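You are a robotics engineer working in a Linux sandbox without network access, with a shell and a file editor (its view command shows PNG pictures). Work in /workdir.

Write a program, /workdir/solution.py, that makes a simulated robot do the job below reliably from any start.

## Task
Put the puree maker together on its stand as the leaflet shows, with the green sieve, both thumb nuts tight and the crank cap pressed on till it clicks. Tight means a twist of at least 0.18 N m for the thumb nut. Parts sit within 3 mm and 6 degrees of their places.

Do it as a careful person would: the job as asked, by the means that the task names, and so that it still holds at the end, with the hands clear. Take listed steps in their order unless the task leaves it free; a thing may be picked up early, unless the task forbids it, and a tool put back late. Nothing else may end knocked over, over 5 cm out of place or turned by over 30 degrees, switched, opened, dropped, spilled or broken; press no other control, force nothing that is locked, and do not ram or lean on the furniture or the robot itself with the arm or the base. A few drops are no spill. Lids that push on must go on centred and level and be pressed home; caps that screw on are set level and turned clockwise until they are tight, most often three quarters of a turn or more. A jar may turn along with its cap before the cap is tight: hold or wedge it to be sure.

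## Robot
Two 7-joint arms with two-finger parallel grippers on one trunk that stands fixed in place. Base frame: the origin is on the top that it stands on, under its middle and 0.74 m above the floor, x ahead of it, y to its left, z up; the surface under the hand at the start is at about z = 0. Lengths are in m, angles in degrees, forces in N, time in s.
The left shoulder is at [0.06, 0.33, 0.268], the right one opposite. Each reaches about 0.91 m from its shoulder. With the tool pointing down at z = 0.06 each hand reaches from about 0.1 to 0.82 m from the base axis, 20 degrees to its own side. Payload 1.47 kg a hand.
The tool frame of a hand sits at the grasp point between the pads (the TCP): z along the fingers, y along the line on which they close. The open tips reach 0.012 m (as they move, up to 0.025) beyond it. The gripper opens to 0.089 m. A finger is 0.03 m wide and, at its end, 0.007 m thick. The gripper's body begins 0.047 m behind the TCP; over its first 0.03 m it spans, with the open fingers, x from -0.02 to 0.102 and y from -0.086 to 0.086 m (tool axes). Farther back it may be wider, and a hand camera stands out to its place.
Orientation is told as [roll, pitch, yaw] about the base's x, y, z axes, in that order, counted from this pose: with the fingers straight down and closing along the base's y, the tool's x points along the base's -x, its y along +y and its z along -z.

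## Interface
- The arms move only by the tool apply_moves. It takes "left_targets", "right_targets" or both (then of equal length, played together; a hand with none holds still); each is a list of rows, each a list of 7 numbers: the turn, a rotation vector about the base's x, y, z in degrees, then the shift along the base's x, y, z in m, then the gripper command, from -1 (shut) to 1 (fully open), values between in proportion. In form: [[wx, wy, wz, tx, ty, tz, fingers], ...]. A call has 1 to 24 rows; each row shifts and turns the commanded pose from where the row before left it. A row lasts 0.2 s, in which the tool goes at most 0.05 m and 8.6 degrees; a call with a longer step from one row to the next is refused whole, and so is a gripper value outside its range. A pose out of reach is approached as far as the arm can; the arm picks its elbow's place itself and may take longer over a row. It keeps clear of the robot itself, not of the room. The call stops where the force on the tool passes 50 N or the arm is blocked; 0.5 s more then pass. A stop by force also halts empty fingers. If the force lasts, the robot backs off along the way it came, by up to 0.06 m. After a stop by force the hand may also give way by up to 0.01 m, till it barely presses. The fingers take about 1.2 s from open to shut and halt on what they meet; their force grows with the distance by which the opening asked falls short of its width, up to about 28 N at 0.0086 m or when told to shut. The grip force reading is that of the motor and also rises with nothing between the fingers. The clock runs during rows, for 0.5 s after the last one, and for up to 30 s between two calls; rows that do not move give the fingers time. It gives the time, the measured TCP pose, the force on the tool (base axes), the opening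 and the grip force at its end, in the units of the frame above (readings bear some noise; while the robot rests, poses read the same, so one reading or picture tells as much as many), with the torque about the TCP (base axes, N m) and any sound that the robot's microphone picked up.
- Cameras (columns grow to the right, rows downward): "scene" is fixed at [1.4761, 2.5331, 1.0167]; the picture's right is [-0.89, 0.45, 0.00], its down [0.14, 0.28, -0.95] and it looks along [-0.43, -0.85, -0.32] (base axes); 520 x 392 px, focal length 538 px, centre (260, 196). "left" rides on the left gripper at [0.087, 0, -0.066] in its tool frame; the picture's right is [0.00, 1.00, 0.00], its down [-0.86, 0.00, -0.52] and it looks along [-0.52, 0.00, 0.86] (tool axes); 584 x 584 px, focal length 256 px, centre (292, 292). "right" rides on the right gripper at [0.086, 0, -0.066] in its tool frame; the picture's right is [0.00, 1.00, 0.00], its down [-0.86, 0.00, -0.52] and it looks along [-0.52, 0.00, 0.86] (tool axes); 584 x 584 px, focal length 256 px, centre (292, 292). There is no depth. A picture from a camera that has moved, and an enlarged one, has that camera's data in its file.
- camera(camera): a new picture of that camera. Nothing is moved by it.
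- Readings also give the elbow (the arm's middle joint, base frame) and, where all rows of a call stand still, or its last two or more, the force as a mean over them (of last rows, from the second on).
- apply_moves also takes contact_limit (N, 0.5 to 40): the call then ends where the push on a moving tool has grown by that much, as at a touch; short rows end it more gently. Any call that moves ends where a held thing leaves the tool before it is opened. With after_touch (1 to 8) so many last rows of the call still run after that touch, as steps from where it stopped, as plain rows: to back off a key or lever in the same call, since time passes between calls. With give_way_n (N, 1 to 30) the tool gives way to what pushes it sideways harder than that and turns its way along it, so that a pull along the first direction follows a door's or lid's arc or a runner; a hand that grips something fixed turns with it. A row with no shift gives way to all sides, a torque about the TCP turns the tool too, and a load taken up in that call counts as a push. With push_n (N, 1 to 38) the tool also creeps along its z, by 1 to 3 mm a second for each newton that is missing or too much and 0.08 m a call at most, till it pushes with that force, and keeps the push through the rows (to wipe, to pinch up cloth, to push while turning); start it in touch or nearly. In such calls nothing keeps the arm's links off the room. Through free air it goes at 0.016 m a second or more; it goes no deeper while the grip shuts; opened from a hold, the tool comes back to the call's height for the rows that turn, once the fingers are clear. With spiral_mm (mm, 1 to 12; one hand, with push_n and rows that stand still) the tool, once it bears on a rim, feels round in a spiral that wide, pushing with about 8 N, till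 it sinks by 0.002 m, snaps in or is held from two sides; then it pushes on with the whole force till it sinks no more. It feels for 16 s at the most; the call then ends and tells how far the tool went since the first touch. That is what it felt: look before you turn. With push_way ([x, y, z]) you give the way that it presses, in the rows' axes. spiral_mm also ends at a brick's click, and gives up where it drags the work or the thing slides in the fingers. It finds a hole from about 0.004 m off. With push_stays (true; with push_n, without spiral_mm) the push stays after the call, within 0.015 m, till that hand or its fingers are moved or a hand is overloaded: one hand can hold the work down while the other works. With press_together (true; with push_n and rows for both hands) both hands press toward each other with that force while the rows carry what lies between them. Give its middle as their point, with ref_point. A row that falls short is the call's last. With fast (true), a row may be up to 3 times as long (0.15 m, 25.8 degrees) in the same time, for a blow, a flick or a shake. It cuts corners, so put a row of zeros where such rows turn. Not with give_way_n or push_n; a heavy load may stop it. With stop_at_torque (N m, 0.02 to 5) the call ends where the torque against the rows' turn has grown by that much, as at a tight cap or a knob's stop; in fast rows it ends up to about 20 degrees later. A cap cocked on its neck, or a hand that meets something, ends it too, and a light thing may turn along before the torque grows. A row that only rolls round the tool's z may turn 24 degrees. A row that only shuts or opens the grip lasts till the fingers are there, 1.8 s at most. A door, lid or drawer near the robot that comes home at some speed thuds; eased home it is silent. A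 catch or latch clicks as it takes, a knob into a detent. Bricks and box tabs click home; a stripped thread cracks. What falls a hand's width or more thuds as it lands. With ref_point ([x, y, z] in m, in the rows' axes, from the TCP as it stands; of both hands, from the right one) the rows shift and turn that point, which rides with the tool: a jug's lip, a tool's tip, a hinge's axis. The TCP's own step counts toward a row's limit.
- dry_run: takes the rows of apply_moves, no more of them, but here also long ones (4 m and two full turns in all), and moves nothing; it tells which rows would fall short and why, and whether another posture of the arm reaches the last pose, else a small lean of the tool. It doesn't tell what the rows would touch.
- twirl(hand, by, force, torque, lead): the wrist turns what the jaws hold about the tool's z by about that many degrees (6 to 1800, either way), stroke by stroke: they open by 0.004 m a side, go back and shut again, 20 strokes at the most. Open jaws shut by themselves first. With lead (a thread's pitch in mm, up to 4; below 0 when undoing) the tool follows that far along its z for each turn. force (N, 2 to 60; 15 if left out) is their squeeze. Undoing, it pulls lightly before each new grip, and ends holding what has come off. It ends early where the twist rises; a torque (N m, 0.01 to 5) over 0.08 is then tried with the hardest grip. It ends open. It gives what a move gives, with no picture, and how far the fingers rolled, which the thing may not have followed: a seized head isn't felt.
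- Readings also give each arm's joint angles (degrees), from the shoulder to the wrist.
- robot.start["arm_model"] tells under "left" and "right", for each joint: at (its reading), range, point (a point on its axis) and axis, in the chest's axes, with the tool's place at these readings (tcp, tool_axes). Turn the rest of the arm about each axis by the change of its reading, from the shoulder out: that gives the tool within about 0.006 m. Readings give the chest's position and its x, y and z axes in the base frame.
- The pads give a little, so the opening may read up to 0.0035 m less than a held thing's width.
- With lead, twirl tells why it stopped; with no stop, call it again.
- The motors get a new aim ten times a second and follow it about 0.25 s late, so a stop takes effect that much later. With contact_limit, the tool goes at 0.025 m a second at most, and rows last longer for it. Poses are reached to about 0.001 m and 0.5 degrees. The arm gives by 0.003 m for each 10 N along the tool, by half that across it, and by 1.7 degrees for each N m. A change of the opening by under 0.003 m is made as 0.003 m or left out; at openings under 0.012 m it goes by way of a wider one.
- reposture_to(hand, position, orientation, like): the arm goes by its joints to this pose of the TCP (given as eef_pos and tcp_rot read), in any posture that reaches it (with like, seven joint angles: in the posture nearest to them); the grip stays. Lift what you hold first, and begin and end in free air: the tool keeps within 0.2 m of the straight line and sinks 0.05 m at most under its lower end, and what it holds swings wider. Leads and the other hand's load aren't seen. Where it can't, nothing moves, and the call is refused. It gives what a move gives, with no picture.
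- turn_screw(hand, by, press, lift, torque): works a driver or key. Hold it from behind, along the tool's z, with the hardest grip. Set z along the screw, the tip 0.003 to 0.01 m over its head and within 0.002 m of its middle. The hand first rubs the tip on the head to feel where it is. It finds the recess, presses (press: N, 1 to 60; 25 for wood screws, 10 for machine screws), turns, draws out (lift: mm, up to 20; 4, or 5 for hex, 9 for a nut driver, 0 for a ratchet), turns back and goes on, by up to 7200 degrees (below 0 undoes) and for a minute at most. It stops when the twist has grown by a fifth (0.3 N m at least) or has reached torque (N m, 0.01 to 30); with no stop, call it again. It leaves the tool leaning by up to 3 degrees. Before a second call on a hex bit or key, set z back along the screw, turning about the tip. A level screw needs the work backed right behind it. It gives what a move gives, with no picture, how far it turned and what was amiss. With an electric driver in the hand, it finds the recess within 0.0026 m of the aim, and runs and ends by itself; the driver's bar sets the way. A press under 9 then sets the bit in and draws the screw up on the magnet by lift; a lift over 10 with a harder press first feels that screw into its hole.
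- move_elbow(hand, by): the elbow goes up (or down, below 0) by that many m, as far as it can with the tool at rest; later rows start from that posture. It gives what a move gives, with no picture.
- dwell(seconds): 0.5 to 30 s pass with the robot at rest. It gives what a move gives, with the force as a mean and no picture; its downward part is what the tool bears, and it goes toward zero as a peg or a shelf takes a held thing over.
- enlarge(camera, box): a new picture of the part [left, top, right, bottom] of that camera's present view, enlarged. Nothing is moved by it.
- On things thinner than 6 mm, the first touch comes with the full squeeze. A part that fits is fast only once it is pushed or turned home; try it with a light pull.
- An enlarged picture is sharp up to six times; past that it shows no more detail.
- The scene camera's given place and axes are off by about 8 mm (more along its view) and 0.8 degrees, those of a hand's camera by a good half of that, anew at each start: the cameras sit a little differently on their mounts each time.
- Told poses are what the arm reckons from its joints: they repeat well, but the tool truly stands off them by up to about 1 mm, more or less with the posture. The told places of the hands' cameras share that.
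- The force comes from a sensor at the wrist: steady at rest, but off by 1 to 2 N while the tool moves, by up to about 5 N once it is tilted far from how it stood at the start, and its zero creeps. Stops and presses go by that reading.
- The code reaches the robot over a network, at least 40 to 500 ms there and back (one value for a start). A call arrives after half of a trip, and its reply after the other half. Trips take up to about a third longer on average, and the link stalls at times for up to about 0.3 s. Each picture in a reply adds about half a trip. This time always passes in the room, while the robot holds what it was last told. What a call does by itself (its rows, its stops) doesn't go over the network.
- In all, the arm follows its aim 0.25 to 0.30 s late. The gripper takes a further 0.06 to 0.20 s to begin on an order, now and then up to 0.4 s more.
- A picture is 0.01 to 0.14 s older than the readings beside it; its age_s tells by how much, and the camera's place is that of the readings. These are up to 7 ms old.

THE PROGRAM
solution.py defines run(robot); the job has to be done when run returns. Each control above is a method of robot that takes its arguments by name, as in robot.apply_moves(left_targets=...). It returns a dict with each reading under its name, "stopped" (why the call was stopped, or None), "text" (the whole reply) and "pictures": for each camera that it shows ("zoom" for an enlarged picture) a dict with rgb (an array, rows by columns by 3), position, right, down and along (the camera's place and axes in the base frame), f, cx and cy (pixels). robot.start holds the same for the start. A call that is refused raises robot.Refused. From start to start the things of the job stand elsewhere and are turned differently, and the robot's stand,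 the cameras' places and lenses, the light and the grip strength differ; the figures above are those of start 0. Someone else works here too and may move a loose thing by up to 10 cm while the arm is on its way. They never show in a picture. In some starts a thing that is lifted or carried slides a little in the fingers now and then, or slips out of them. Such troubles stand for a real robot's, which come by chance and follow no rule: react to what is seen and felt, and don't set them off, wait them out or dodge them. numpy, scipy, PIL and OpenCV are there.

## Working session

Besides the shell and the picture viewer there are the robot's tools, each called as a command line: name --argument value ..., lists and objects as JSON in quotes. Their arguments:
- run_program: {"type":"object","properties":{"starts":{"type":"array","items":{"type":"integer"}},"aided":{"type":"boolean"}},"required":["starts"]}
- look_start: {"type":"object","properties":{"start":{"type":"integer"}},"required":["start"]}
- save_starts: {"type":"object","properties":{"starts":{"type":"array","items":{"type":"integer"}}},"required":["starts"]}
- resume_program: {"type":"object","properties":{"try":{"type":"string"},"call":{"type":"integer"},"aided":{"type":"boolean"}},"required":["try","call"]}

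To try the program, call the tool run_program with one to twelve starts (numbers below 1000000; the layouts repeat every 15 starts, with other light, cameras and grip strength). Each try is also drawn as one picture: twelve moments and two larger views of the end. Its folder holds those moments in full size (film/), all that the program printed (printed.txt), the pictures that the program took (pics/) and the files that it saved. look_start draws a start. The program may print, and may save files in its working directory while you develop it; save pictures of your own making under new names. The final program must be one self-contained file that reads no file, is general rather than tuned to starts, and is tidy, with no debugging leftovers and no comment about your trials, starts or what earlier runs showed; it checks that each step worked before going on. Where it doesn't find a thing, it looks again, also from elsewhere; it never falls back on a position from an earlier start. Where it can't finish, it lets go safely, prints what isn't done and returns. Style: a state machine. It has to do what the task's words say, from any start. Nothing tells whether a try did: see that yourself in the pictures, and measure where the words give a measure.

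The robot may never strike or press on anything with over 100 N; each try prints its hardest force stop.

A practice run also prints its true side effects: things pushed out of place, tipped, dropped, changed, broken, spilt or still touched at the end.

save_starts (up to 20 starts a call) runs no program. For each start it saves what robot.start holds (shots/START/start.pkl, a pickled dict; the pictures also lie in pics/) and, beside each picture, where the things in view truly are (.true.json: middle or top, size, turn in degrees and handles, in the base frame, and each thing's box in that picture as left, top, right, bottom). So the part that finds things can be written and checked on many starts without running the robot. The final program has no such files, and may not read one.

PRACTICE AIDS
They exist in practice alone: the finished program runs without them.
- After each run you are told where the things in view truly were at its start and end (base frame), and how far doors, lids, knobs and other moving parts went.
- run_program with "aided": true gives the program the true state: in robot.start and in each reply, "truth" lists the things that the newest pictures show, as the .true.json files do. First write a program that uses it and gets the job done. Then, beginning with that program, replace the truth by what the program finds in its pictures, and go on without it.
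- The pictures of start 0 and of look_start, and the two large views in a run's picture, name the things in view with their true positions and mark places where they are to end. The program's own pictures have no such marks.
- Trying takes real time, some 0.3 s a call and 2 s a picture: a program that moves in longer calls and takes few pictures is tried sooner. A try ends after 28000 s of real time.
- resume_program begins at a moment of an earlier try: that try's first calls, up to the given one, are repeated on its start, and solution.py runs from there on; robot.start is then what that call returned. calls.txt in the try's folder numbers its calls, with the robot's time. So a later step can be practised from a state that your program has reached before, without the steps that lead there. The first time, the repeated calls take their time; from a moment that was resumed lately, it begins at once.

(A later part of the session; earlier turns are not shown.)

```bash
cd /workdir && cat src/a_base.py src/b_kin.py src/c_shape.py
```

```text
"""Assemble the puree maker on its stand, in the order of the leaflet.

The hand cameras find the parts by colour and shape and measure them by fitting outline models.
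Each camera is calibrated on the stand before its hand is used.  A state machine (class Job)
fetches one part after the other, seats it by sight and feel, and checks it before going on.
Lengths are in metres, angles in radians unless a name says otherwise.
"""
from copy import copy
from dataclasses import dataclass, field, replace
from functools import cached_property
from itertools import chain, product

import cv2
import numpy as np
from scipy.spatial import Delaunay, cKDTree
from scipy.spatial.transform import Rotation

rad, deg = np.radians, np.degrees
UP = np.array([0.0, 0.0, 1.0])
TOOL_DOWN = np.diag([-1.0, 1.0, -1.0])


# ---------------------------------------------------------------- geometry

def norm(v):
    return np.linalg.norm(v, axis=-1)


def unit(v):
    return v / np.maximum(norm(v), 1e-12)[..., None]


def wrap(angle, period=2 * np.pi):
    return (angle + period / 2) % period - period / 2


def turn(axis, angle):
    """Rotation matrices about coordinate axis 0, 1 or 2, for one angle or an array of them."""
    angle = np.asarray(angle, float)
    i, j = (axis + 1) % 3, (axis + 2) % 3
    m = np.zeros(angle.shape + (3, 3))
    m[..., axis, axis] = 1
    m[..., i, i] = m[..., j, j] = np.cos(angle)
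    m[..., j, i] = np.sin(angle)
    m[..., i, j] = -m[..., j, i]
    return m


def rotvec(matrix):
    return Rotation.from_matrix(matrix).as_rotvec()


def rotmat(vector):
    return cv2.Rodrigues(np.asarray(vector, float))[0]


class Pose:
    """A rigid transform: position p and rotation R."""

    def __init__(self, p=(0, 0, 0), R=None):
        self.p = np.array(p, float)
        self.R = np.eye(3) if R is None else np.array(R, float)

    @staticmethod
    def level(x, y, z=0.0, yaw=0.0):
        return Pose((x, y, z), turn(2, yaw))

    def __matmul__(self, other):
        return Pose(self(other.p), self.R @ other.R)

    def __call__(self, points):
        return np.asarray(points) @ self.R.T + self.p

    def inverse(self):
        return Pose(-self.p @ self.R, self.R.T)

    def shifted(self, by):
        return Pose(self.p + by, self.R)

    def at_height(self, z):
        return Pose((self.p[0], self.p[1], z), self.R)

    def toward(self, other, share):
        return Pose(self.p + share * (other.p - self.p), rotmat(share * rotvec(other.R @ self.R.T)) @ self.R)

    @property
    def yaw(self):
        return np.arctan2(self.R[1, 0] - self.R[0, 1], self.R[0, 0] + self.R[1, 1])

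    @property
    def tilt(self):
        return np.arccos(np.clip(self.R[2, 2], -1, 1))


def tool_at(position, yaw):
    """The tool pointing down, its camera looking in the direction yaw."""
    return Pose(position, turn(2, yaw) @ TOOL_DOWN)


# ---------------------------------------------------------------- kinematics

HAND_CORNERS = np.array([(0, 0.05, 0.025), (0, -0.05, 0.025), (0.103, 0, -0.053), (-0.056, 0, -0.078),
                         (0, 0.09, -0.04), (0, -0.09, -0.04)])


class Arm:
    """Forward and closed-form inverse kinematics, with all joints counted about +z or +y."""

    def __init__(self, model, chest):
        points, axes = np.array(model["point"]), unit(np.array(model["axis"]))
        tcp, frame = np.array(model["tcp"]), np.array(model["tool_axes"]).T
        for i, reading in enumerate(rad(model["at"])):
            back = rotmat(-reading * axes[i])
            points[i + 1:] = (points[i + 1:] - points[i]) @ back.T + points[i]
            axes[i + 1:] = axes[i + 1:] @ back.T
            tcp, frame = back @ (tcp - points[i]) + points[i], back @ frame
        self.sign = np.sign(axes.sum(1))
        self.low, self.high = np.sort(rad(model["range"]) * self.sign[:, None]).T
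        self.shoulder = points[0] + chest
        self.upper, self.fore, self.hand = (
            link * (1, 0, 1) for link in (points[3] - points[0], points[4] - points[3], tcp - points[4]))
        self.flange = np.round(frame)

    def forward(self, q):
        """Elbow, wrist and TCP positions and the tool's rotation."""
        q = np.asarray(q)
        m = turn(2, q[..., 0]) @ turn(1, q[..., 1]) @ turn(2, q[..., 2])
        elbow = self.shoulder + m @ self.upper
        m = m @ turn(1, q[..., 3])
        wrist = elbow + m @ self.fore
        m = m @ turn(2, q[..., 4]) @ turn(1, q[..., 5])
        return elbow, wrist, wrist + m @ self.hand, m @ turn(2, q[..., 6]) @ self.flange

    def tool(self, q):
        return Pose(*self.forward(q)[2:])

    def lowest(self, q):
        """The height of the lowest point of the arm beyond its shoulder, over all the given postures."""
        elbow, wrist, tcp, frame = self.forward(q)
        hand = tcp[..., 2, None] + frame[..., 2, :] @ HAND_CORNERS.T
        return min(hand.min(), elbow[..., 2].min() - 0.06, wrist[..., 2].min() - 0.06)

    def limbs(self, q):
        """Spheres (x, y, z, radius) along the arm, from its foot to the gripper's body."""
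        elbow, wrist, tcp, frame = self.forward(q)
        joints = [self.shoulder * (1, 1, 0), self.shoulder, elbow, wrist, tcp - 0.25 * frame[:, 2],
                  tcp - 0.11 * frame[:, 2]]
        return np.concatenate([np.c_[np.linspace(a, b, n), np.full(n, r)] for a, b, n, r in zip(
            joints, joints[1:], (7, 7, 8, 2, 4), (0.065, 0.065, 0.055, 0.05, 0.05))])

    def postures(self, pose):
        """The joint angles that reach a pose, sampled over the last joint's range."""
        q7 = rad(np.arange(-170, 171, 5.0))
        m6 = pose.R @ self.flange.T @ turn(2, -q7)
        wrist, hinge = pose.p - self.shoulder - m6 @ self.hand, m6[..., 1]
        a, b = norm(self.upper), norm(self.fore)
        bend = (norm(wrist) ** 2 - a * a - b * b) / (2 * a * b)
        q4 = (np.arccos(bend.clip(-1, 1)) + np.arctan2(self.upper[0], self.upper[2])
              - np.arctan2(self.fore[0], self.fore[2]))
        elbow = turn(1, q4)
        line, forearm = unit(self.upper + elbow @ self.fore), elbow[..., 2]
        along = (line * forearm).sum(1)
        across = forearm - along[:, None] * line
        local = np.stack([line, unit(across), np.cross(line, unit(across))], -2)
        wrist = unit(wrist)
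        lean = (wrist * hinge).sum(1)
        side = hinge - lean[:, None] * wrist
        swivel = -along * lean / np.maximum(norm(across) * norm(side), 1e-9)
        possible = (abs(bend) < 1) & (abs(swivel) < 1)
        rest = np.sqrt((1 - swivel ** 2).clip(0))[:, None] * np.cross(wrist, unit(side))
        found = []
        for branch in (1, -1):
            out = swivel[:, None] * unit(side) + branch * rest
            m3 = np.stack([wrist, out, np.cross(wrist, out)], -1) @ local
            n = np.swapaxes(m3 @ elbow, 1, 2) @ m6
            q5, q6 = np.arctan2(-n[:, 0, 1], n[:, 1, 1]), np.arctan2(-n[:, 2, 0], n[:, 2, 2])
            for s in (1, -1):
                q = np.c_[np.arctan2(s * m3[:, 1, 2], s * m3[:, 0, 2]), s * np.arccos(m3[:, 2, 2].clip(-1, 1)),
                          np.arctan2(s * m3[:, 2, 1], -s * m3[:, 2, 0]), q4, q5, q6, q7]
                found.append(q[possible & ((q > self.low) & (q < self.high)).all(1)])
        return np.concatenate(found)

    def strain(self, q):
        """A cost that grows near the joints' ends, with a stretched arm and with the elbow's swivel."""
        room = np.minimum(q - self.low, self.high - q)
        near_end = (np.maximum(0, 1 - room / rad([25, 35, 25, 14, 12, 15, 35])) ** 2).sum(-1)
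        stretched = np.maximum(0, 1 - (q[..., 3] - rad(22)) / rad(35)) ** 2
        swivel = np.sin(q[..., 4]) ** 2 + 0.3 * q[..., 2] ** 2
        return 4 * near_end + 4 * stretched + swivel


# ---------------------------------------------------------------- shapes

FAR, ALL, NEAR = -1, 0, 1
# Colour weights under which a face is brighter than what lies around it.
YELLOW, GREEN, RED, WHITE = (0.5, 0.5, -1.2), (-1, 1, 0), (1, -1.2, 0), (0, 0, 1)
STEEL, BLACK, PALE = (-0.3, 0, 1), (-0.5, -0.5, 0), (1, 0, 0)


def arc(radius, z, angles, x=0.0, y=0.0):
    return np.stack(np.broadcast_arrays(x + radius * np.cos(angles), y + radius * np.sin(angles), z), 1)


def disc(radius, z, x=0.0, y=0.0, sides=None):
    """A polygon whose sides touch the circle, the first of them facing +x."""
    sides = sides or 4 * int(np.clip(radius / 0.0012, 4, 18))
    return arc(radius / np.cos(np.pi / sides), z, (np.arange(sides) - 0.5) * 2 * np.pi / sides, x, y)


def hole(*args, **options):
    return disc(*args, **options)[::-1]


def slab(x0, x1, half_width, z, corner=0.0):
    quarter = np.linspace(0, np.pi / 2, 4 if corner else 1)
    w = half_width - corner
    centres = [(x1 - corner, w), (x0 + corner, w), (x0 + corner, -w), (x1 - corner, -w)]
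    return np.concatenate([arc(corner, z, quarter + k * np.pi / 2, *c) for k, c in enumerate(centres)])


@dataclass
class Solid:
    """A convex prism under a counter-clockwise outline; a clockwise outline is a hole.

    Its top edge shows in the given tone on the side named by rim, its lower edge if foot is set.
    With a taper its foot is so many times as wide as its top; it is nowhere thicker than `thick`.
    """
    top: np.ndarray
    low: float = 0.0
    tone: tuple = None
    rim: int = FAR
    foot: bool = False
    taper: float = 1.0
    thick: float = 1.0

    @property
    def filled(self):
        return cv2.contourArea(self.top[:, :2].astype(np.float32), oriented=True) > 0

    @cached_property
    def corners(self):
        middle = self.top.mean(0)
        foot = middle + self.taper * (self.top - middle)
        foot[:, 2] = np.maximum(self.low, self.top[:, 2] - self.thick)
        return np.r_[self.top, foot]

    def border(self):
        """Points along the outline and the outward normals there."""
        sides = np.roll(self.top, -1, 0) - self.top
        spacing = np.clip(norm(sides).sum() / 40, 0.001, 0.006)
        counts = np.maximum(1, np.round(norm(sides) / spacing)).astype(int)
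        shares = np.concatenate([(np.arange(n) + 0.5) / n for n in counts])
        sides = np.repeat(sides, counts, 0)
        return np.repeat(self.top, counts, 0) + shares[:, None] * sides, unit(np.cross(sides, UP))

    def covers(self, points):
        outline = (1000 * self.top[:, :2]).astype(np.float32)
        inside = [cv2.pointPolygonTest(outline, tuple(1000 * p[:2]), True) > -0.5 for p in points]
        return np.array(inside) & (points[:, 2] > self.low - 0.001) & (points[:, 2] < self.top[:, 2].max() + 0.001)


@dataclass(eq=False)
class Rest:
    """A way of lying on the table: rolled about the thing's own axis, then tipped over about y (degrees)."""
    tip: float
    roll: float
    pose: Pose


class Shape:
    """The model of a thing, made of solids.

    It is searched for by its colour on a map of the given level and cell size.
    Its form repeats after so many degrees, 0 if it is round.  Fits start from each of its spins (degrees).
    Besides standing upright it can lie as given in `falls`, by tip and roll.
    """

    def __init__(self, colour, level, cell, repeat, *solids, spins=(0,), falls=()):
        self.colour, self.level, self.cell, self.repeat = colour, level, cell, rad(repeat)
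        self.spins = [Pose.level(0, 0, 0, spin) for spin in rad(spins)]
        self.solids = [solid for solid in solids if solid.filled]
        self.holes = [solid for solid in solids if not solid.filled]
        self.cloud = np.concatenate([solid.border()[0] for solid in self.solids])
        self.corners = np.concatenate([solid.corners for solid in self.solids])
        self.radius = norm(self.cloud[:, :2]).max()
        self.rests = [self.rest(*way) for way in ((0, 0), *falls)]
        edges = []
        for solid in solids:
            if solid.tone is None:
                continue
            points, normals = solid.border()
            for line, side in [(points, solid.rim)] + solid.foot * [(points * (1, 1, 0) + solid.low * UP, NEAR)]:
                free = np.ones(len(line), bool)
                for other in self.solids:
                    if other is not solid and solid.filled:
                        free &= ~other.covers(line)
                edges.append(np.c_[line, normals, np.tile((*solid.tone, side), (len(line), 1))][free])
        self.points, self.normals, self.tones, self.sides = np.split(np.concatenate(edges), [3, 6, 9], 1)

    def rest(self, tip, roll):
        R = turn(1, rad(tip)) @ turn(2, rad(roll))
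        points = self.corners @ R.T
        return Rest(tip, roll, Pose(-points.min(0) - np.ptp(points, axis=0) * (0.5, 0.5, 0), R))

    def yaws(self, rest, cell):
        """The directions in which it has to be tried on a map of that cell size."""
        period = 2 * np.pi if rest.tip % 180 else self.repeat
        return np.linspace(0, period, int(period * self.radius / (2.5 * cell)) + 1, False)

    def template(self, pose, eye, cell):
        """A kernel that answers to the thing's outline on a bare surround, as an eye sees it on the map."""
        def cells(points):
            rays = pose(points) - eye
            return (eye + rays * (self.level - eye[2]) / rays[:, 2:])[:, :2] / cell

        half = int(abs(cells(self.corners)).max()) + 6
        plan = np.zeros((2, 2 * half + 1, 2 * half + 1), np.uint8)
        mouths = [hole.top for hole in self.holes if (pose.inverse()(eye)[2] > 0) == (hole.top[0, 2] > 0)]
        for layer, outlines in zip(plan, ([solid.corners for solid in self.solids], mouths)):
            for outline in outlines:
                hull = cv2.convexHull(np.round(16 * (cells(outline) + half)).astype(np.int32))
                cv2.fillConvexPoly(layer, hull, 1, shift=4)
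        inside = (cv2.distanceTransform(plan[0], cv2.DIST_L2, 3) > 1.2) & (plan[1] == 0)
        away = cv2.distanceTransform(1 - plan[0], cv2.DIST_L2, 3)
        around = (away > 0.5) & (away < 4.5)
        return (inside / inside.sum() - around / around.sum()).astype(np.float32) / 2


POST, STUD_TIP = 0.085, 0.1428
ENDS = (-POST, POST)
LOBES = np.linspace(0, 2 * np.pi, 48, False)
BLADE = Pose(0.002 * UP, turn(0, rad(21)))(
    np.r_[arc(0.038, 0.0, rad(np.linspace(0, 72, 7))), [(0.008, 0.008, 0), (0.008, 0, 0)]])

STAND = Shape(
    "mint", 0.012, 0.005, 180,
    Solid(slab(-0.1148, 0.1148, 0.0648, 0.011, 0.025), 0, GREEN),
    Solid(disc(0.0422, 0.0176), 0.012, PALE), Solid(hole(0.038, 0.0176), 0.012, PALE),
    *(Solid(disc(0.0042, 0.0134, x, y), 0.012, (1, -1, 0), foot=True) for x in ENDS for y in (-0.042, 0.042)),
    *(Solid(disc(0.0074, 0.1117, x), 0.012, WHITE, NEAR) for x in ENDS),
    *(Solid(disc(0.004, STUD_TIP, x), 0.1117) for x in ENDS))
BOWL = Shape("yellow", 0.045, 0.004, 0, Solid(disc(0.05, 0.052), 0, YELLOW, taper=0.78), Solid(hole(0.034, 0.003)))
HOPPER = Shape(
    "light", 0.05, 0.004, 180,
    Solid(disc(0.064, 0.05), 0, WHITE, taper=0.69), Solid(hole(0.04, 0.003)),
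    *(Solid(slab(x, x + 0.023, 0.011, 0.0497), 0.044, WHITE) for x in (-POST, POST - 0.023)),
    *(Solid(disc(0.013, 0.05, x), 0.044, WHITE, ALL) for x in ENDS),
    *(Solid(hole(0.0045, 0.05, x), 0.044, WHITE, ALL) for x in ENDS), spins=(0, -3, 3))
SIEVE, COARSE_SIEVE = (
    Shape(colour, 0.003, 0.004, 0, Solid(disc(0.0408, 0.0027), 0.0003, tone, foot=True),
          Solid(disc(0.0065, 0.018)))
    for colour, tone in (("green", GREEN), ("red", RED)))
PADDLE = Shape(
    "dark", 0.012, 0.0025, 120,
    *(Solid(BLADE @ turn(2, rad(k)).T, 0, BLACK, ALL, thick=0.0025) for k in (0, 120, 240)),
    Solid(disc(0.012, 0.021)), Solid(disc(0.0055, 0.076), 0.021), Solid(disc(0.0027, 0.088), 0.076, STEEL, ALL),
    falls=[(111, 20)])
BAR = Shape(
    "light", 0.007, 0.0025, 180,
    Solid(slab(-POST, POST, 0.0076, 0.0067), 0, STEEL, ALL),
    Solid(disc(0.0123, 0.0158), 0, STEEL, ALL), Solid(hole(0.0063, 0.0158), 0, STEEL, ALL),
    *(Solid(disc(0.0114, 0.0073, x), 0, STEEL, ALL) for x in ENDS),
    *(Solid(hole(0.0045, 0.0073, x), 0, STEEL, ALL) for x in ENDS))
NUT = Shape(
    "dark", 0.012, 0.002, 45,
    Solid(arc(0.0137 + 0.0006 * np.cos(8 * LOBES), 0.0162, LOBES), 0.006, BLACK, foot=True), Solid(disc(0.008, 0.006)),
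    spins=(0, -15, 15), falls=[(90, 0), (180, 0)])
CRANK = Shape(
    "red", 0.012, 0.0025, 360,
    Solid(disc(0.012, 0.012), 0, RED, foot=True), Solid(hole(0.0051, 0.012, sides=6), 0, PALE, ALL),
    Solid(slab(0, 0.06, 0.008, 0.0068), 0.0008, RED, foot=True),
    Solid(disc(0.0098, 0.0375, 0.052), 0.007, RED), Solid(disc(0.005, 0.04, 0.052), 0.0375, taper=1.9),
    falls=[(90, 90), (90, -90), (154, 180)])
CAP = Shape(
    "light", 0.015, 0.002, 0,
    Solid(disc(0.0115, 0.0157), 0, STEEL, foot=True), Solid(disc(0.008, 0.019), 0.0157, taper=1.4),
    Solid(hole(0.005, 0.0)), falls=[(90, 0), (180, 0)])
CROCK = Shape("blue", 0.075, 0.005, 0, Solid(disc(0.073, 0.085), 0, STEEL))
```

```bash
cd /workdir && cat src/d_view.py src/e_scene.py src/f_hand.py
```

```text
# ---------------------------------------------------------------- seeing

WOOD = np.array([147.0, 110.0, 74.5], np.float32)
CUBE = np.array([(x, y, z) for x in (0, 1) for y in (0, 1) for z in (0, 1)])
BALL = np.concatenate([arc(np.cos(a), np.sin(a), rad(np.arange(0, 360, 30))) for a in rad([-60, -30, 0, 30, 60])])
NEARBY = 0.035
PLANAR = (0.01, 0.01, 1e-6, 1e-6, 1e-6, 0.3)
MAST = np.array([(0, 0, z, 0.045) for z in np.arange(0, 0.6, 0.04)])


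def ramp(x, zero, one):
    return np.clip((x - zero) / (one - zero), 0, 1)


def tip_depth(width):
    """How far the fingertips reach beyond the TCP at an opening."""
    return np.interp(width, [0, 0.011, 0.027, 0.045, 0.068, 0.089], [0.0247, 0.0253, 0.0252, 0.0238, 0.0197, 0.0124])


def gripper_boxes(width):
    """The fingers and the body as boxes (lowest and highest corner) in the tool frame."""
    w, tip = width / 2, tip_depth(width)
    finger = np.array([[(-0.015, w, -0.05), (0.015, w + 0.007, tip)],
                       [(-0.015, w, -0.05), (0.015, w + 0.013, tip - 0.009)],
                       [(-0.017, w, -0.05), (0.017, w + 0.03, tip - 0.038)],
                       [(-0.02, w, -0.06), (0.02, w + 0.046, tip - 0.052)]])
    body = [[(-0.03, -0.052, -0.085), (0.03, 0.052, -0.047)]]
    return np.concatenate([finger, np.sort(finger * (1, -1, 1), 1), body])


def told_pose(picture):
    axes = np.c_[picture["right"], picture["down"], picture["along"]]
    return Pose(picture["position"], Rotation.from_matrix(axes).as_matrix())


class View:
    """One picture of a hand camera, with the spheres (x, y, z, radius) that the arms filled then."""

    def __init__(self, picture, hand, limbs):
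        self.told = told_pose(picture)
        self.f, self.centre = picture["f"], np.array([picture["cx"], picture["cy"]]) - 0.5
        self.raw = cv2.GaussianBlur(np.asarray(picture["rgb"], np.float32), (0, 0), 0.8)
        self.hand, self.tool, self.width, self.limbs = hand, hand.pose, hand.width, limbs

    @property
    def camera(self):
        return self.told @ self.hand.mount

    def pixels(self, local):
        return self.centre + self.f * local[..., :2] / np.maximum(local[..., 2:], 0.004)

    def project(self, points):
        return self.pixels(self.camera.inverse()(points))

    def sample(self, image, pixels):
        pixels = pixels.astype(np.float32)
        return cv2.remap(image, pixels[..., 0], pixels[..., 1], cv2.INTER_LINEAR)

    def cover(self, mask, points, margin=2):
        """Clear the mask where the convex hull of the points shows."""
        pixels = self.project(points).clip(-20000, 20000)
        hull = cv2.convexHull(np.round(pixels).astype(np.int32))
        cv2.fillConvexPoly(mask, hull, 0)
        cv2.polylines(mask, [hull], True, 0, 2 * margin)

    def open_part(self):
        """A mask of the pixels that the gripper does not hide."""
        mask = np.ones(self.raw.shape[:2], np.float32)
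        for low, high in gripper_boxes(self.width):
            self.cover(mask, self.tool(low + CUBE * (high - low)), 4)
        return mask

    def open_table(self):
        """A mask of the pixels that no part of the robot hides."""
        mask = self.open_part()
        mask[:2], mask[-2:], mask[:, :2], mask[:, -2:] = 0, 0, 0, 0
        for sphere in np.r_[self.limbs, MAST]:
            if self.camera.inverse()(sphere[:3])[2] > sphere[3] + 0.03:
                self.cover(mask, sphere[:3] + sphere[3] * BALL)
        return mask

    @cached_property
    def colours(self):
        """How much each pixel belongs to each class of colour."""
        rgb = self.raw * self.hand.gain
        log, light = np.log(rgb + 8), rgb.mean(2)
        a, b = log[..., 0] - log[..., 1], log[..., 2] - log[..., 1]
        found = {
            "yellow": ramp(b, -0.65, -0.9) * ramp(a, -0.2, -0.05),
            "red": ramp(a, 0.42, 0.6),
            "green": ramp(a, -0.1, -0.3) * ramp(b, -0.15, -0.23),
            "mint": ramp(a, -0.11, -0.19) * ramp(b, -0.25, -0.17) * ramp(b, 0.1, 0.02) * ramp(light, 55, 75),
            "blue": ramp(b - a, 0.2, 0.4) * ramp(b, 0.05, 0.12)}
        plain = 1 - np.max(list(found.values()), 0)
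        warm = ramp(a - b, 0.2, 0.45)
        found["dark"] = plain * np.maximum((1 - warm) * ramp(light, 105, 80), ramp(light, 55, 40))
        found["light"] = plain * (1 - warm) * ramp(light, 80, 105)
        found["wood"] = plain * warm * ramp(light, 40, 55)
        return found

    def edges(self, shape, local, reach, mask):
        """Search across the shape's visible edges, the shape standing at `local` in the camera frame.

        Gives the model points, the edge pixels, their normals, and where an edge was found.
        """
        points, normals = local(shape.points), shape.normals @ local.R.T
        facing = -(unit(points) * normals).sum(1)
        pixels = self.pixels(points)
        along = unit(self.pixels(points + 1e-4 * np.cross(local.R[:, 2], normals)) - pixels)
        across = along[:, ::-1] * (1, -1)
        across *= np.sign(((self.pixels(points + 1e-4 * normals) - pixels) * across).sum(1))[:, None]
        span = np.clip(reach * self.f / np.median(points[:, 2]), 3, 60)
        steps = np.arange(-span - 1, span + 1.1, 0.5)
        usable = (shape.sides[:, 0] * facing > -0.03) & (self.sample(mask, pixels[None])[0] > 0.99)
        lines = pixels[:, None] + across[:, None] * steps[:, None]
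        colours = sum(self.sample(self.raw, lines + k * along[:, None]) for k in (-1.5, 0, 1.5)) / 3
        profile = (colours * self.hand.gain * shape.tones[:, None]).sum(2)
        clear = self.sample(mask, lines) > 0.99
        drop = (profile[:, :-4] - profile[:, 4:]) * clear[:, :-4] * clear[:, 4:]
        steps, rows = steps[2:-2], np.arange(len(points))
        best = np.argmax(drop * np.exp(-0.5 * (steps / span) ** 2), 1).clip(1, len(steps) - 2)
        a, b, c = (drop[rows, best + k] for k in (-1, 0, 1))
        offset = steps[best] + 0.5 * np.clip((c - a) / np.maximum(2 * (2 * b - a - c), 1e-6), -1, 1)
        strong = b > np.minimum(5, 1.5 + 0.05 * colours.mean((1, 2)))
        return shape.points[usable], (pixels + across * offset[:, None])[usable], across[usable], strong[usable]


def fit(shape, views, place, spread, reaches):
    """Fit the parameters x of place(x, view), the shape's pose in that view's camera frame.

    They start at 0 with the given spread.  Gives them, and the share of the edges that agree.
    """
    x, spread = np.zeros(len(spread)), np.array(spread)
    masks = [view.open_part() for view in views]
    for reach in reaches:
        found = [view.edges(shape, place(x, view), reach, mask) for view, mask in zip(views, masks)]
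        strong = np.concatenate([edges[3] for edges in found])
        if strong.sum() < 10:
            return x, 0.0
        scale = np.concatenate([np.full(len(edges[0]), place(x, view).p[2] / view.f)
                                for view, edges in zip(views, found)])

        def misses(x):
            return scale * np.concatenate([((view.pixels(place(x, view)(points)) - at) * normals).sum(1)
                                           for view, (points, at, normals, _) in zip(views, found)])

        noise = np.maximum(0.5 * scale, 0.0001)
        for _ in range(4):
            miss = misses(x)
            slope = np.stack([(misses(x + 1e-3 * step) - miss) / 1e-3 for step in np.diag(spread)], 1)
            weight = strong / noise ** 2 / (1 + (miss / np.maximum(noise, reach / 4)) ** 2) ** 2
            weight *= 30 * len(views) / strong.sum()
            x = x - spread * np.linalg.solve(slope.T * weight @ slope + np.eye(len(x)),
                                             slope.T * weight @ miss + x / spread)
    return x, np.mean(strong & (abs(misses(x)) < 3 * noise + 0.0001))


def nudge(x):
    """The pose given by a shift and a rotation vector."""
    return Pose(x[:3], rotmat(x[3:6]))


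def locate(shape, views, guess, spread=PLANAR, reaches=(0.006, 0.003, 0.0015, 0.0007, 0.0005)):
    """A shape's pose near a guess, and the share of its edges that agree."""
    spread = np.array(spread) * (1, 1, 1, 1, 1, 1 if shape.repeat else 1e-6)
    found = []
    for start in (guess @ spin for spin in shape.spins):
        x, quality = fit(shape, views, lambda x, view: view.camera.inverse() @ start @ nudge(x), spread, reaches)
        found.append((start @ nudge(x), quality))
    return max(found, key=lambda item: item[1])


def match(shape, rests, views, masks, middle, half, cell=None):
    """The best score, pose and rest of a shape lying on the table within a square about a point.

    Only in a small square is it known from where the views see it, so that its sides count.
    """
    cell, middle = cell or shape.cell, middle * (1, 1, 0)
    steps = np.arange(-half - shape.radius - 0.03, half + shape.radius + 0.03, cell)
    grid = np.stack(np.broadcast_arrays(middle[0] + steps, middle[1] + steps[:, None], shape.level), -1)
    plans = np.array([view.sample((view.colours[shape.colour] - view.colours["wood"]) * mask, view.project(grid))
                      for view, mask in zip(views, masks)])
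    rows, columns = np.nonzero(plans.max(0) > 0.5)
    best = 0.0, Pose(), rests[0]
    if not len(rows):
        return best
    pad = int(shape.radius / cell) + 6
    part = np.s_[max(rows.min() - pad, 0):rows.max() + pad, max(columns.min() - pad, 0):columns.max() + pad]
    allowed = (abs(grid[part] - middle)[..., :2] <= half).all(2)
    eyes = [view.camera.p - middle if half <= NEARBY else 10 * UP for view in views]
    for rest in rests:
        for yaw in shape.yaws(rest, cell):
            pose = Pose.level(0, 0, 0, yaw) @ rest.pose
            scores = allowed * np.mean([
                cv2.filter2D(plan[part], -1, shape.template(pose, eye, cell), borderType=cv2.BORDER_CONSTANT)
                for plan, eye in zip(plans, eyes)], 0)
            if scores.max() > best[0]:
                best = scores.max(), pose.shifted(grid[part].reshape(-1, 3)[scores.argmax()] * (1, 1, 0)), rest
    return best


# ---------------------------------------------------------------- the table

def sheet(across, up):
    """Points in the plane of the leaflet, whose frame lies mid its lower edge with x to the back."""
    across, up = (grid.ravel() for grid in np.meshgrid(across, up))
    return np.c_[0.155 * up, 0.21 * across, 0.265 * up]


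LEAFLET_HULL = np.r_[sheet([-1, 1], [0, 1]), slab(0, 0.2, 0.21, 0.0)]
LEAFLET_CLOUD = np.r_[sheet(np.linspace(-1, 1, 22), np.linspace(0, 1, 18)), Solid(slab(0, 0.2, 0.21, 0.01)).border()[0]]


def find_leaflet(views, stand):
    """The pose of the leaflet, which faces the stand, and how well it fits."""
    maps = [(view.colours["light"] - view.colours["wood"]) * view.open_table() for view in views]

    def best(candidates, inset):
        span = np.linspace(0.05, 0.95, 6)
        inner = np.r_[sheet([inset - 1, 1 - inset], span), sheet(2 * span - 1, [inset, 1 - inset])]
        outer = np.r_[sheet([-inset - 1, 1 + inset], span), sheet(2 * span - 1, [-inset, 1 + inset])]
        points = np.r_[inner, outer * (1, 1, 0) + np.maximum(outer[:, 2:], 0) * UP]
        points = points @ np.swapaxes(turn(2, candidates[:, 2]), 1, 2) + candidates[:, None] * (1, 1, 0)
        seen = sum(view.sample(paper, view.project(points)) for view, paper in zip(views, maps))
        scores = (seen[:, :len(inner)] - seen[:, len(inner):]).mean(1)
        return candidates[scores.argmax()], scores.max()

    way, distance, skew = (grid.ravel() for grid in np.meshgrid(
        rad(np.arange(0, 360, 6)), np.arange(0.12, 0.5, 0.03), rad(np.arange(-48, 49, 8))))
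    found, score = best(np.c_[stand.p[:2] + distance[:, None] * np.c_[np.cos(way), np.sin(way)], way + skew], 0.15)
    around = np.stack(np.meshgrid(*[np.arange(-3, 4)] * 3), -1).reshape(-1, 3)
    for step in (0.008, 0.003):
        found, _ = best(found + around * (step, step, 3 * step), 10 * step)
    return Pose.level(*found[:2], 0, found[2]), score


@dataclass(eq=False)
class Thing:
    """A thing, where it is, and how it lies there; its rest is None while that is in doubt."""
    name: str
    shape: Shape
    rest: Rest
    pose: Pose = None
    mounted: bool = False
    false_spots: list = field(default_factory=list)

    @property
    def hulls(self):
        return [self.pose(solid.corners) for solid in self.shape.solids]

    @property
    def cloud(self):
        return self.pose(self.shape.corners if self.pose.tilt > 0.5 else self.shape.cloud)

    @property
    def middle(self):
        return self.pose(self.rest.pose.inverse().p) if self.rest else self.cloud.mean(0)


class Scene:
    """What is known of the things on the table."""

    def __init__(self, feet):
        self.leaflet, self.feet = None, feet
        self.columns = np.concatenate([disc(radius, z, *foot, sides=40) for z in np.arange(0.02, 0.2, 0.03)
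                                       for foot, radius in [((0, 0), 0.038)] + [(foot, 0.072) for foot in feet]])
        self.things = [Thing(name, shape, shape.rests[0]) for name, shape in (
            ("stand", STAND), ("crock", CROCK), ("hopper", HOPPER), ("bowl", BOWL), ("green sieve", SIEVE),
            ("red sieve", COARSE_SIEVE), ("bridge bar", BAR), ("paddle", PADDLE), ("crank", CRANK),
            ("first thumb nut", NUT), ("second thumb nut", NUT), ("crank cap", CAP))]
        self.stand = self.things[0]
        self.stand.mounted = True

    def __getitem__(self, name):
        return next(thing for thing in self.things if thing.name == name)

    def search(self, thing, views, masks, middle=None, half=0.6, least=0.6):
        """Where a thing shows best in the views, or None; by default anywhere below the cameras."""
        shape, found = thing.shape, []
        rests = [thing.rest] if thing.rest else shape.rests
        for view, mask in zip(views, masks):
            mask = mask.copy()
            for spot in thing.false_spots:
                view.cover(mask, spot)
            score, pose, rest = match(shape, rests, [view], [mask], view.camera.p if middle is None else middle, half)
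            if score > 0.45 and half > NEARBY:
                score, pose, rest = match(shape, rests, [view], [mask], pose(rest.pose.inverse().p), NEARBY)
            found.append((score, pose, rest, view))
        score, pose, rest, view = max(found, key=lambda item: item[0])
        if score < least:
            return None
        refined, quality = (pose, 0) if rest.tip else locate(shape, [view], pose)
        return refined if quality > 0.5 else pose

    def find_stand(self, views):
        """Find the stand and the leaflet, whose side of it is its back; False unless both show."""
        pose = self.search(self.stand, views, [view.open_table() for view in views])
        if pose is None:
            return False
        self.leaflet, score = find_leaflet(views, pose)
        note("leaflet", score)
        self.stand.pose = pose @ Pose.level(0, 0, 0, np.pi * (pose.inverse()(self.leaflet.p)[1] < 0))
        return score > 2

    def update(self, views):
        """Find the things on the table: where they were, else close by, else anywhere; large ones first.

        Gives those that have turned up or moved.
        """
        masks, moved = [view.open_table() for view in views], []

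        def cover(hulls):
            for (view, mask), hull in product(zip(views, masks), hulls):
                view.cover(mask, hull)

        def shows(thing):
            return max(view.sample(mask, view.project(thing.cloud[None])).mean() for view, mask in zip(views, masks))

        cover([self.leaflet(LEAFLET_HULL)] + [hull for thing in self.things if thing.mounted for hull in thing.hulls])
        pending = [thing for thing in self.things if not thing.mounted]
        for half in (0.015, 0.13, None):
            for thing in [thing for thing in pending if (thing.pose is None) == (half is None)]:
                before, shape = thing.pose, thing.shape
                if before is None:
                    found = self.search(thing, views, masks)
                else:
                    found = self.search(thing, views, masks, thing.middle, half, 0.6 if shows(thing) > 0.9 else 0.8)
                if found is None:
                    continue
                if before and found.tilt < 0.5:
                    spin = wrap(found.yaw - before.yaw, shape.repeat) if shape.repeat else 0
                    found = Pose.level(*found.p, before.yaw + spin)
                if before is None or norm(found(shape.cloud) - before(shape.cloud)).max() > 0.012:
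                    moved.append(thing)
                thing.pose = found
                pending.remove(thing)
                cover(thing.hulls)
        return moved

    def obstacles(self, but=None):
        """Points on the tops of all things but one."""
        clouds = [thing.cloud for thing in self.things if thing.pose and thing is not but]
        return np.concatenate(clouds + [self.leaflet(LEAFLET_CLOUD), self.columns])

    def free_spots(self, thing, count):
        """Poses at the best few places on the table with room all round for a thing and the hand."""
        known = np.array([*self.feet, self.leaflet.p[:2], *(other.pose.p[:2] for other in self.things if other.pose)])
        spots = np.stack(np.meshgrid(np.arange(0, 0.7, 0.02), np.arange(-0.7, 0.7, 0.02)), -1).reshape(-1, 2)
        spots = spots[Delaunay(known).find_simplex(spots) >= 0]
        points = np.r_[self.obstacles(but=thing), self.stand.pose.at_height(0.07)(HOPPER.cloud)]
        need = np.maximum(thing.shape.radius + 0.025, np.where(points[:, 2] > 0.06, 0.09, 0.05))
        room = (norm(spots[:, None] - points[:, :2]) - need).min(1)
        reach = np.min([abs(norm(spots - foot) - 0.38) for foot in self.feet], 0)
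        merit = 4 * np.minimum(room, 0.03) - reach - 0.3 * norm(spots - self.stand.pose.p[:2])
        chosen = []
        for spot in spots[np.argsort(-merit)][room[np.argsort(-merit)] > -0.015]:
            if len(chosen) < count and all(norm(spot - other) > 0.05 for other in chosen):
                chosen.append(spot)
        return [Pose.level(*spot, 0, yaw) for spot in chosen for yaw in rad(np.arange(0, 360, 45))]


# ---------------------------------------------------------------- the hands

FULL_OPENING = 0.089
CEILING = 0.305  # Nothing on the table stands nearly as high.
SIDES = {"left": 1, "right": -1}
# Parked, each hand is out at its side and the shoulder's housing points to the back.
PARKED = {"left": rad([-70, 0, 160, 85, 0, 95, 0]), "right": rad([-90, 0, 0, 85, 0, 95, 0])}


class Hand:
    """One arm with its gripper and camera, its latest readings, and the postures that did not work out."""

    def __init__(self, robot, side, team):
        self.robot, self.side, self.team = robot, side, team
        self.arm = Arm(robot.start["arm_model"][side], robot.start["chest position"])
        self.mount, self.gain, self.stand = Pose(), np.ones(3, np.float32), None
        self.shunned = []
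        self.read(robot.start)
        self.grip = min(1.0, 2 * self.width / FULL_OPENING - 1)
        self.first_picture = robot.start["pictures"][side]
        self.lens = self.pose.inverse() @ told_pose(self.first_picture)

    def read(self, reply):
        side = self.side
        turned = Rotation.from_euler("xyz", reply[side + "_tcp_rot"], degrees=True)
        self.pose = Pose(reply[side + "_eef_pos"], turned.as_matrix() @ TOOL_DOWN)
        self.q = rad(reply[side + "_joint angles"]) * self.arm.sign
        self.force, self.width = np.array(reply[side + "_contact_force"]), reply[side + "_width"]
        self.reply = reply

    def call(self, control, **arguments):
        """Run a control of the robot; True unless it was stopped."""
        self.read(getattr(self.robot, control)(**arguments))
        return not self.reply["stopped"]

    def rows(self, path, step):
        rows, here = [], self.pose
        for goal in path:
            shift, spin = goal.p - here.p, deg(rotvec(goal.R @ here.R.T))
            count = int(max(1, np.ceil(norm(shift) / step), np.ceil(norm(spin) / 8)))
            rows += [np.r_[spin / count, shift / count, self.grip].tolist()] * count
            here = goal
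        return rows

    def play(self, rows, **options):
        return all(self.call("apply_moves", **{self.side + "_targets": rows[i:i + 24]}, **options)
                   for i in range(0, len(rows), 24))

    def move(self, *path, step=0.04, **options):
        """Follow a path of poses; True if the hand got to its end."""
        return self.play(self.rows(path, step), **options) and self.near(path[-1], 0.004, 2.5)

    def stay(self, count=1, **options):
        return self.play([[0, 0, 0, 0, 0, 0, self.grip]] * count, **options)

    def can_follow(self, *path):
        rows = [[*deg(rotvec(b.R @ a.R.T)).tolist(), *(b.p - a.p).tolist(), self.grip]
                for a, b in zip((self.pose, *path), path)]
        try:
            return "fall short" not in self.robot.dry_run(**{self.side + "_targets": rows})["text"]
        except self.robot.Refused:
            return False

    def touch(self, goal, force=5):
        """Go slowly toward a pose; True if something was met on the way."""
        return not self.play(self.rows([goal], 0.04), contact_limit=force)

    def near(self, goal, distance, angle):
        return norm(goal.p - self.pose.p) < distance and norm(rotvec(goal.R @ self.pose.R.T)) < rad(angle)

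    def set_opening(self, width):
        self.grip = float(np.clip(2 * width / FULL_OPENING - 1, -1, 1))
        self.stay()

    def reposture(self, q):
        """Go by the joints to a posture, by way of upright ones if the arm would dip; False if that fails."""
        def upright(q):
            return np.array([q[0], 0, q[2], rad(85), 0, rad(95), q[6]])

        def lowest(stops):
            return min(CEILING, *(self.arm.lowest(np.linspace(a, b, 25)) for a, b in zip(stops, stops[1:])))

        stops = max(([self.q, *vias, q] for vias in (
            [], [upright(q)], [upright(self.q)], [upright(self.q), upright(q)])), key=lowest)
        note("  reposture", self.side, len(stops), lowest(stops), deg(self.q).round(), deg(q).round()) if lowest(stops) < CEILING else None
        return all(self.swing_to(stop) for stop in stops[1:])

    def swing_to(self, q):
        """Turn the joints evenly to a posture, in legs that keep the tool near a straight line."""
        track = self.arm.forward(np.linspace(self.q, q, 25))[2]
        legs = int(np.ceil(np.sqrt(norm(track - np.linspace(track[0], track[-1], 25)).max() / 0.1)))
        for via in np.linspace(self.q, q, legs + 1)[1:]:
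            goal = self.arm.tool(via)
            try:
                if not self.call("reposture_to", hand=self.side, position=goal.p.tolist(),
                                 orientation=Rotation.from_matrix(goal.R @ TOOL_DOWN).as_euler("xyz", True).tolist(),
                                 like=deg(via * self.arm.sign).tolist()):
                    return False
            except self.robot.Refused:
                return False
        return True

    def balance(self, views):
        """Set the camera's colour gain by the wood of the table."""
        table = np.stack(np.meshgrid(np.arange(0.1, 0.5, 0.01), np.arange(-0.4, 0.4, 0.01), 0), -1).reshape(1, -1, 3)
        rgb = np.concatenate([view.sample(view.raw, view.project(table))[0] for view in views])
        self.gain = WOOD / np.median(rgb[(rgb[:, 0] > 1.08 * rgb[:, 1]) & (rgb[:, 1] > 1.08 * rgb[:, 2])], 0)

    def frame(self, points, margin):
        """The square part of the camera's picture that shows the points."""
        picture = self.first_picture
        local = (self.pose @ self.lens @ self.mount).inverse()(points)
        scale, size = picture["f"] / np.maximum(local[:, 2:], 0.02), len(picture["rgb"])
        pixels = (picture["cx"], picture["cy"]) + scale * local[:, :2]
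        low, high = (pixels - scale * margin).min(0).clip(0, size), (pixels + scale * margin).max(0).clip(0, size)
        width = int(np.clip((high - low).max(), size / 6 + 1, size))
        left, top = np.clip((low + high - width) / 2, 0, size - width).astype(int).tolist()
        return [left, top, left + width, top + width]

    def look(self, points=None, margin=0.008):
        """A view of the hand's camera, enlarged on the points if some are given."""
        if points is None:
            picture = self.robot.camera(camera=self.side)["pictures"][self.side]
        else:
            picture = self.robot.enlarge(camera=self.side, box=self.frame(points, margin))["pictures"]["zoom"]
        self.pose = told_pose(picture) @ self.lens.inverse()
        return View(picture, self, np.concatenate([hand.arm.limbs(hand.q) for hand in self.team]))
```

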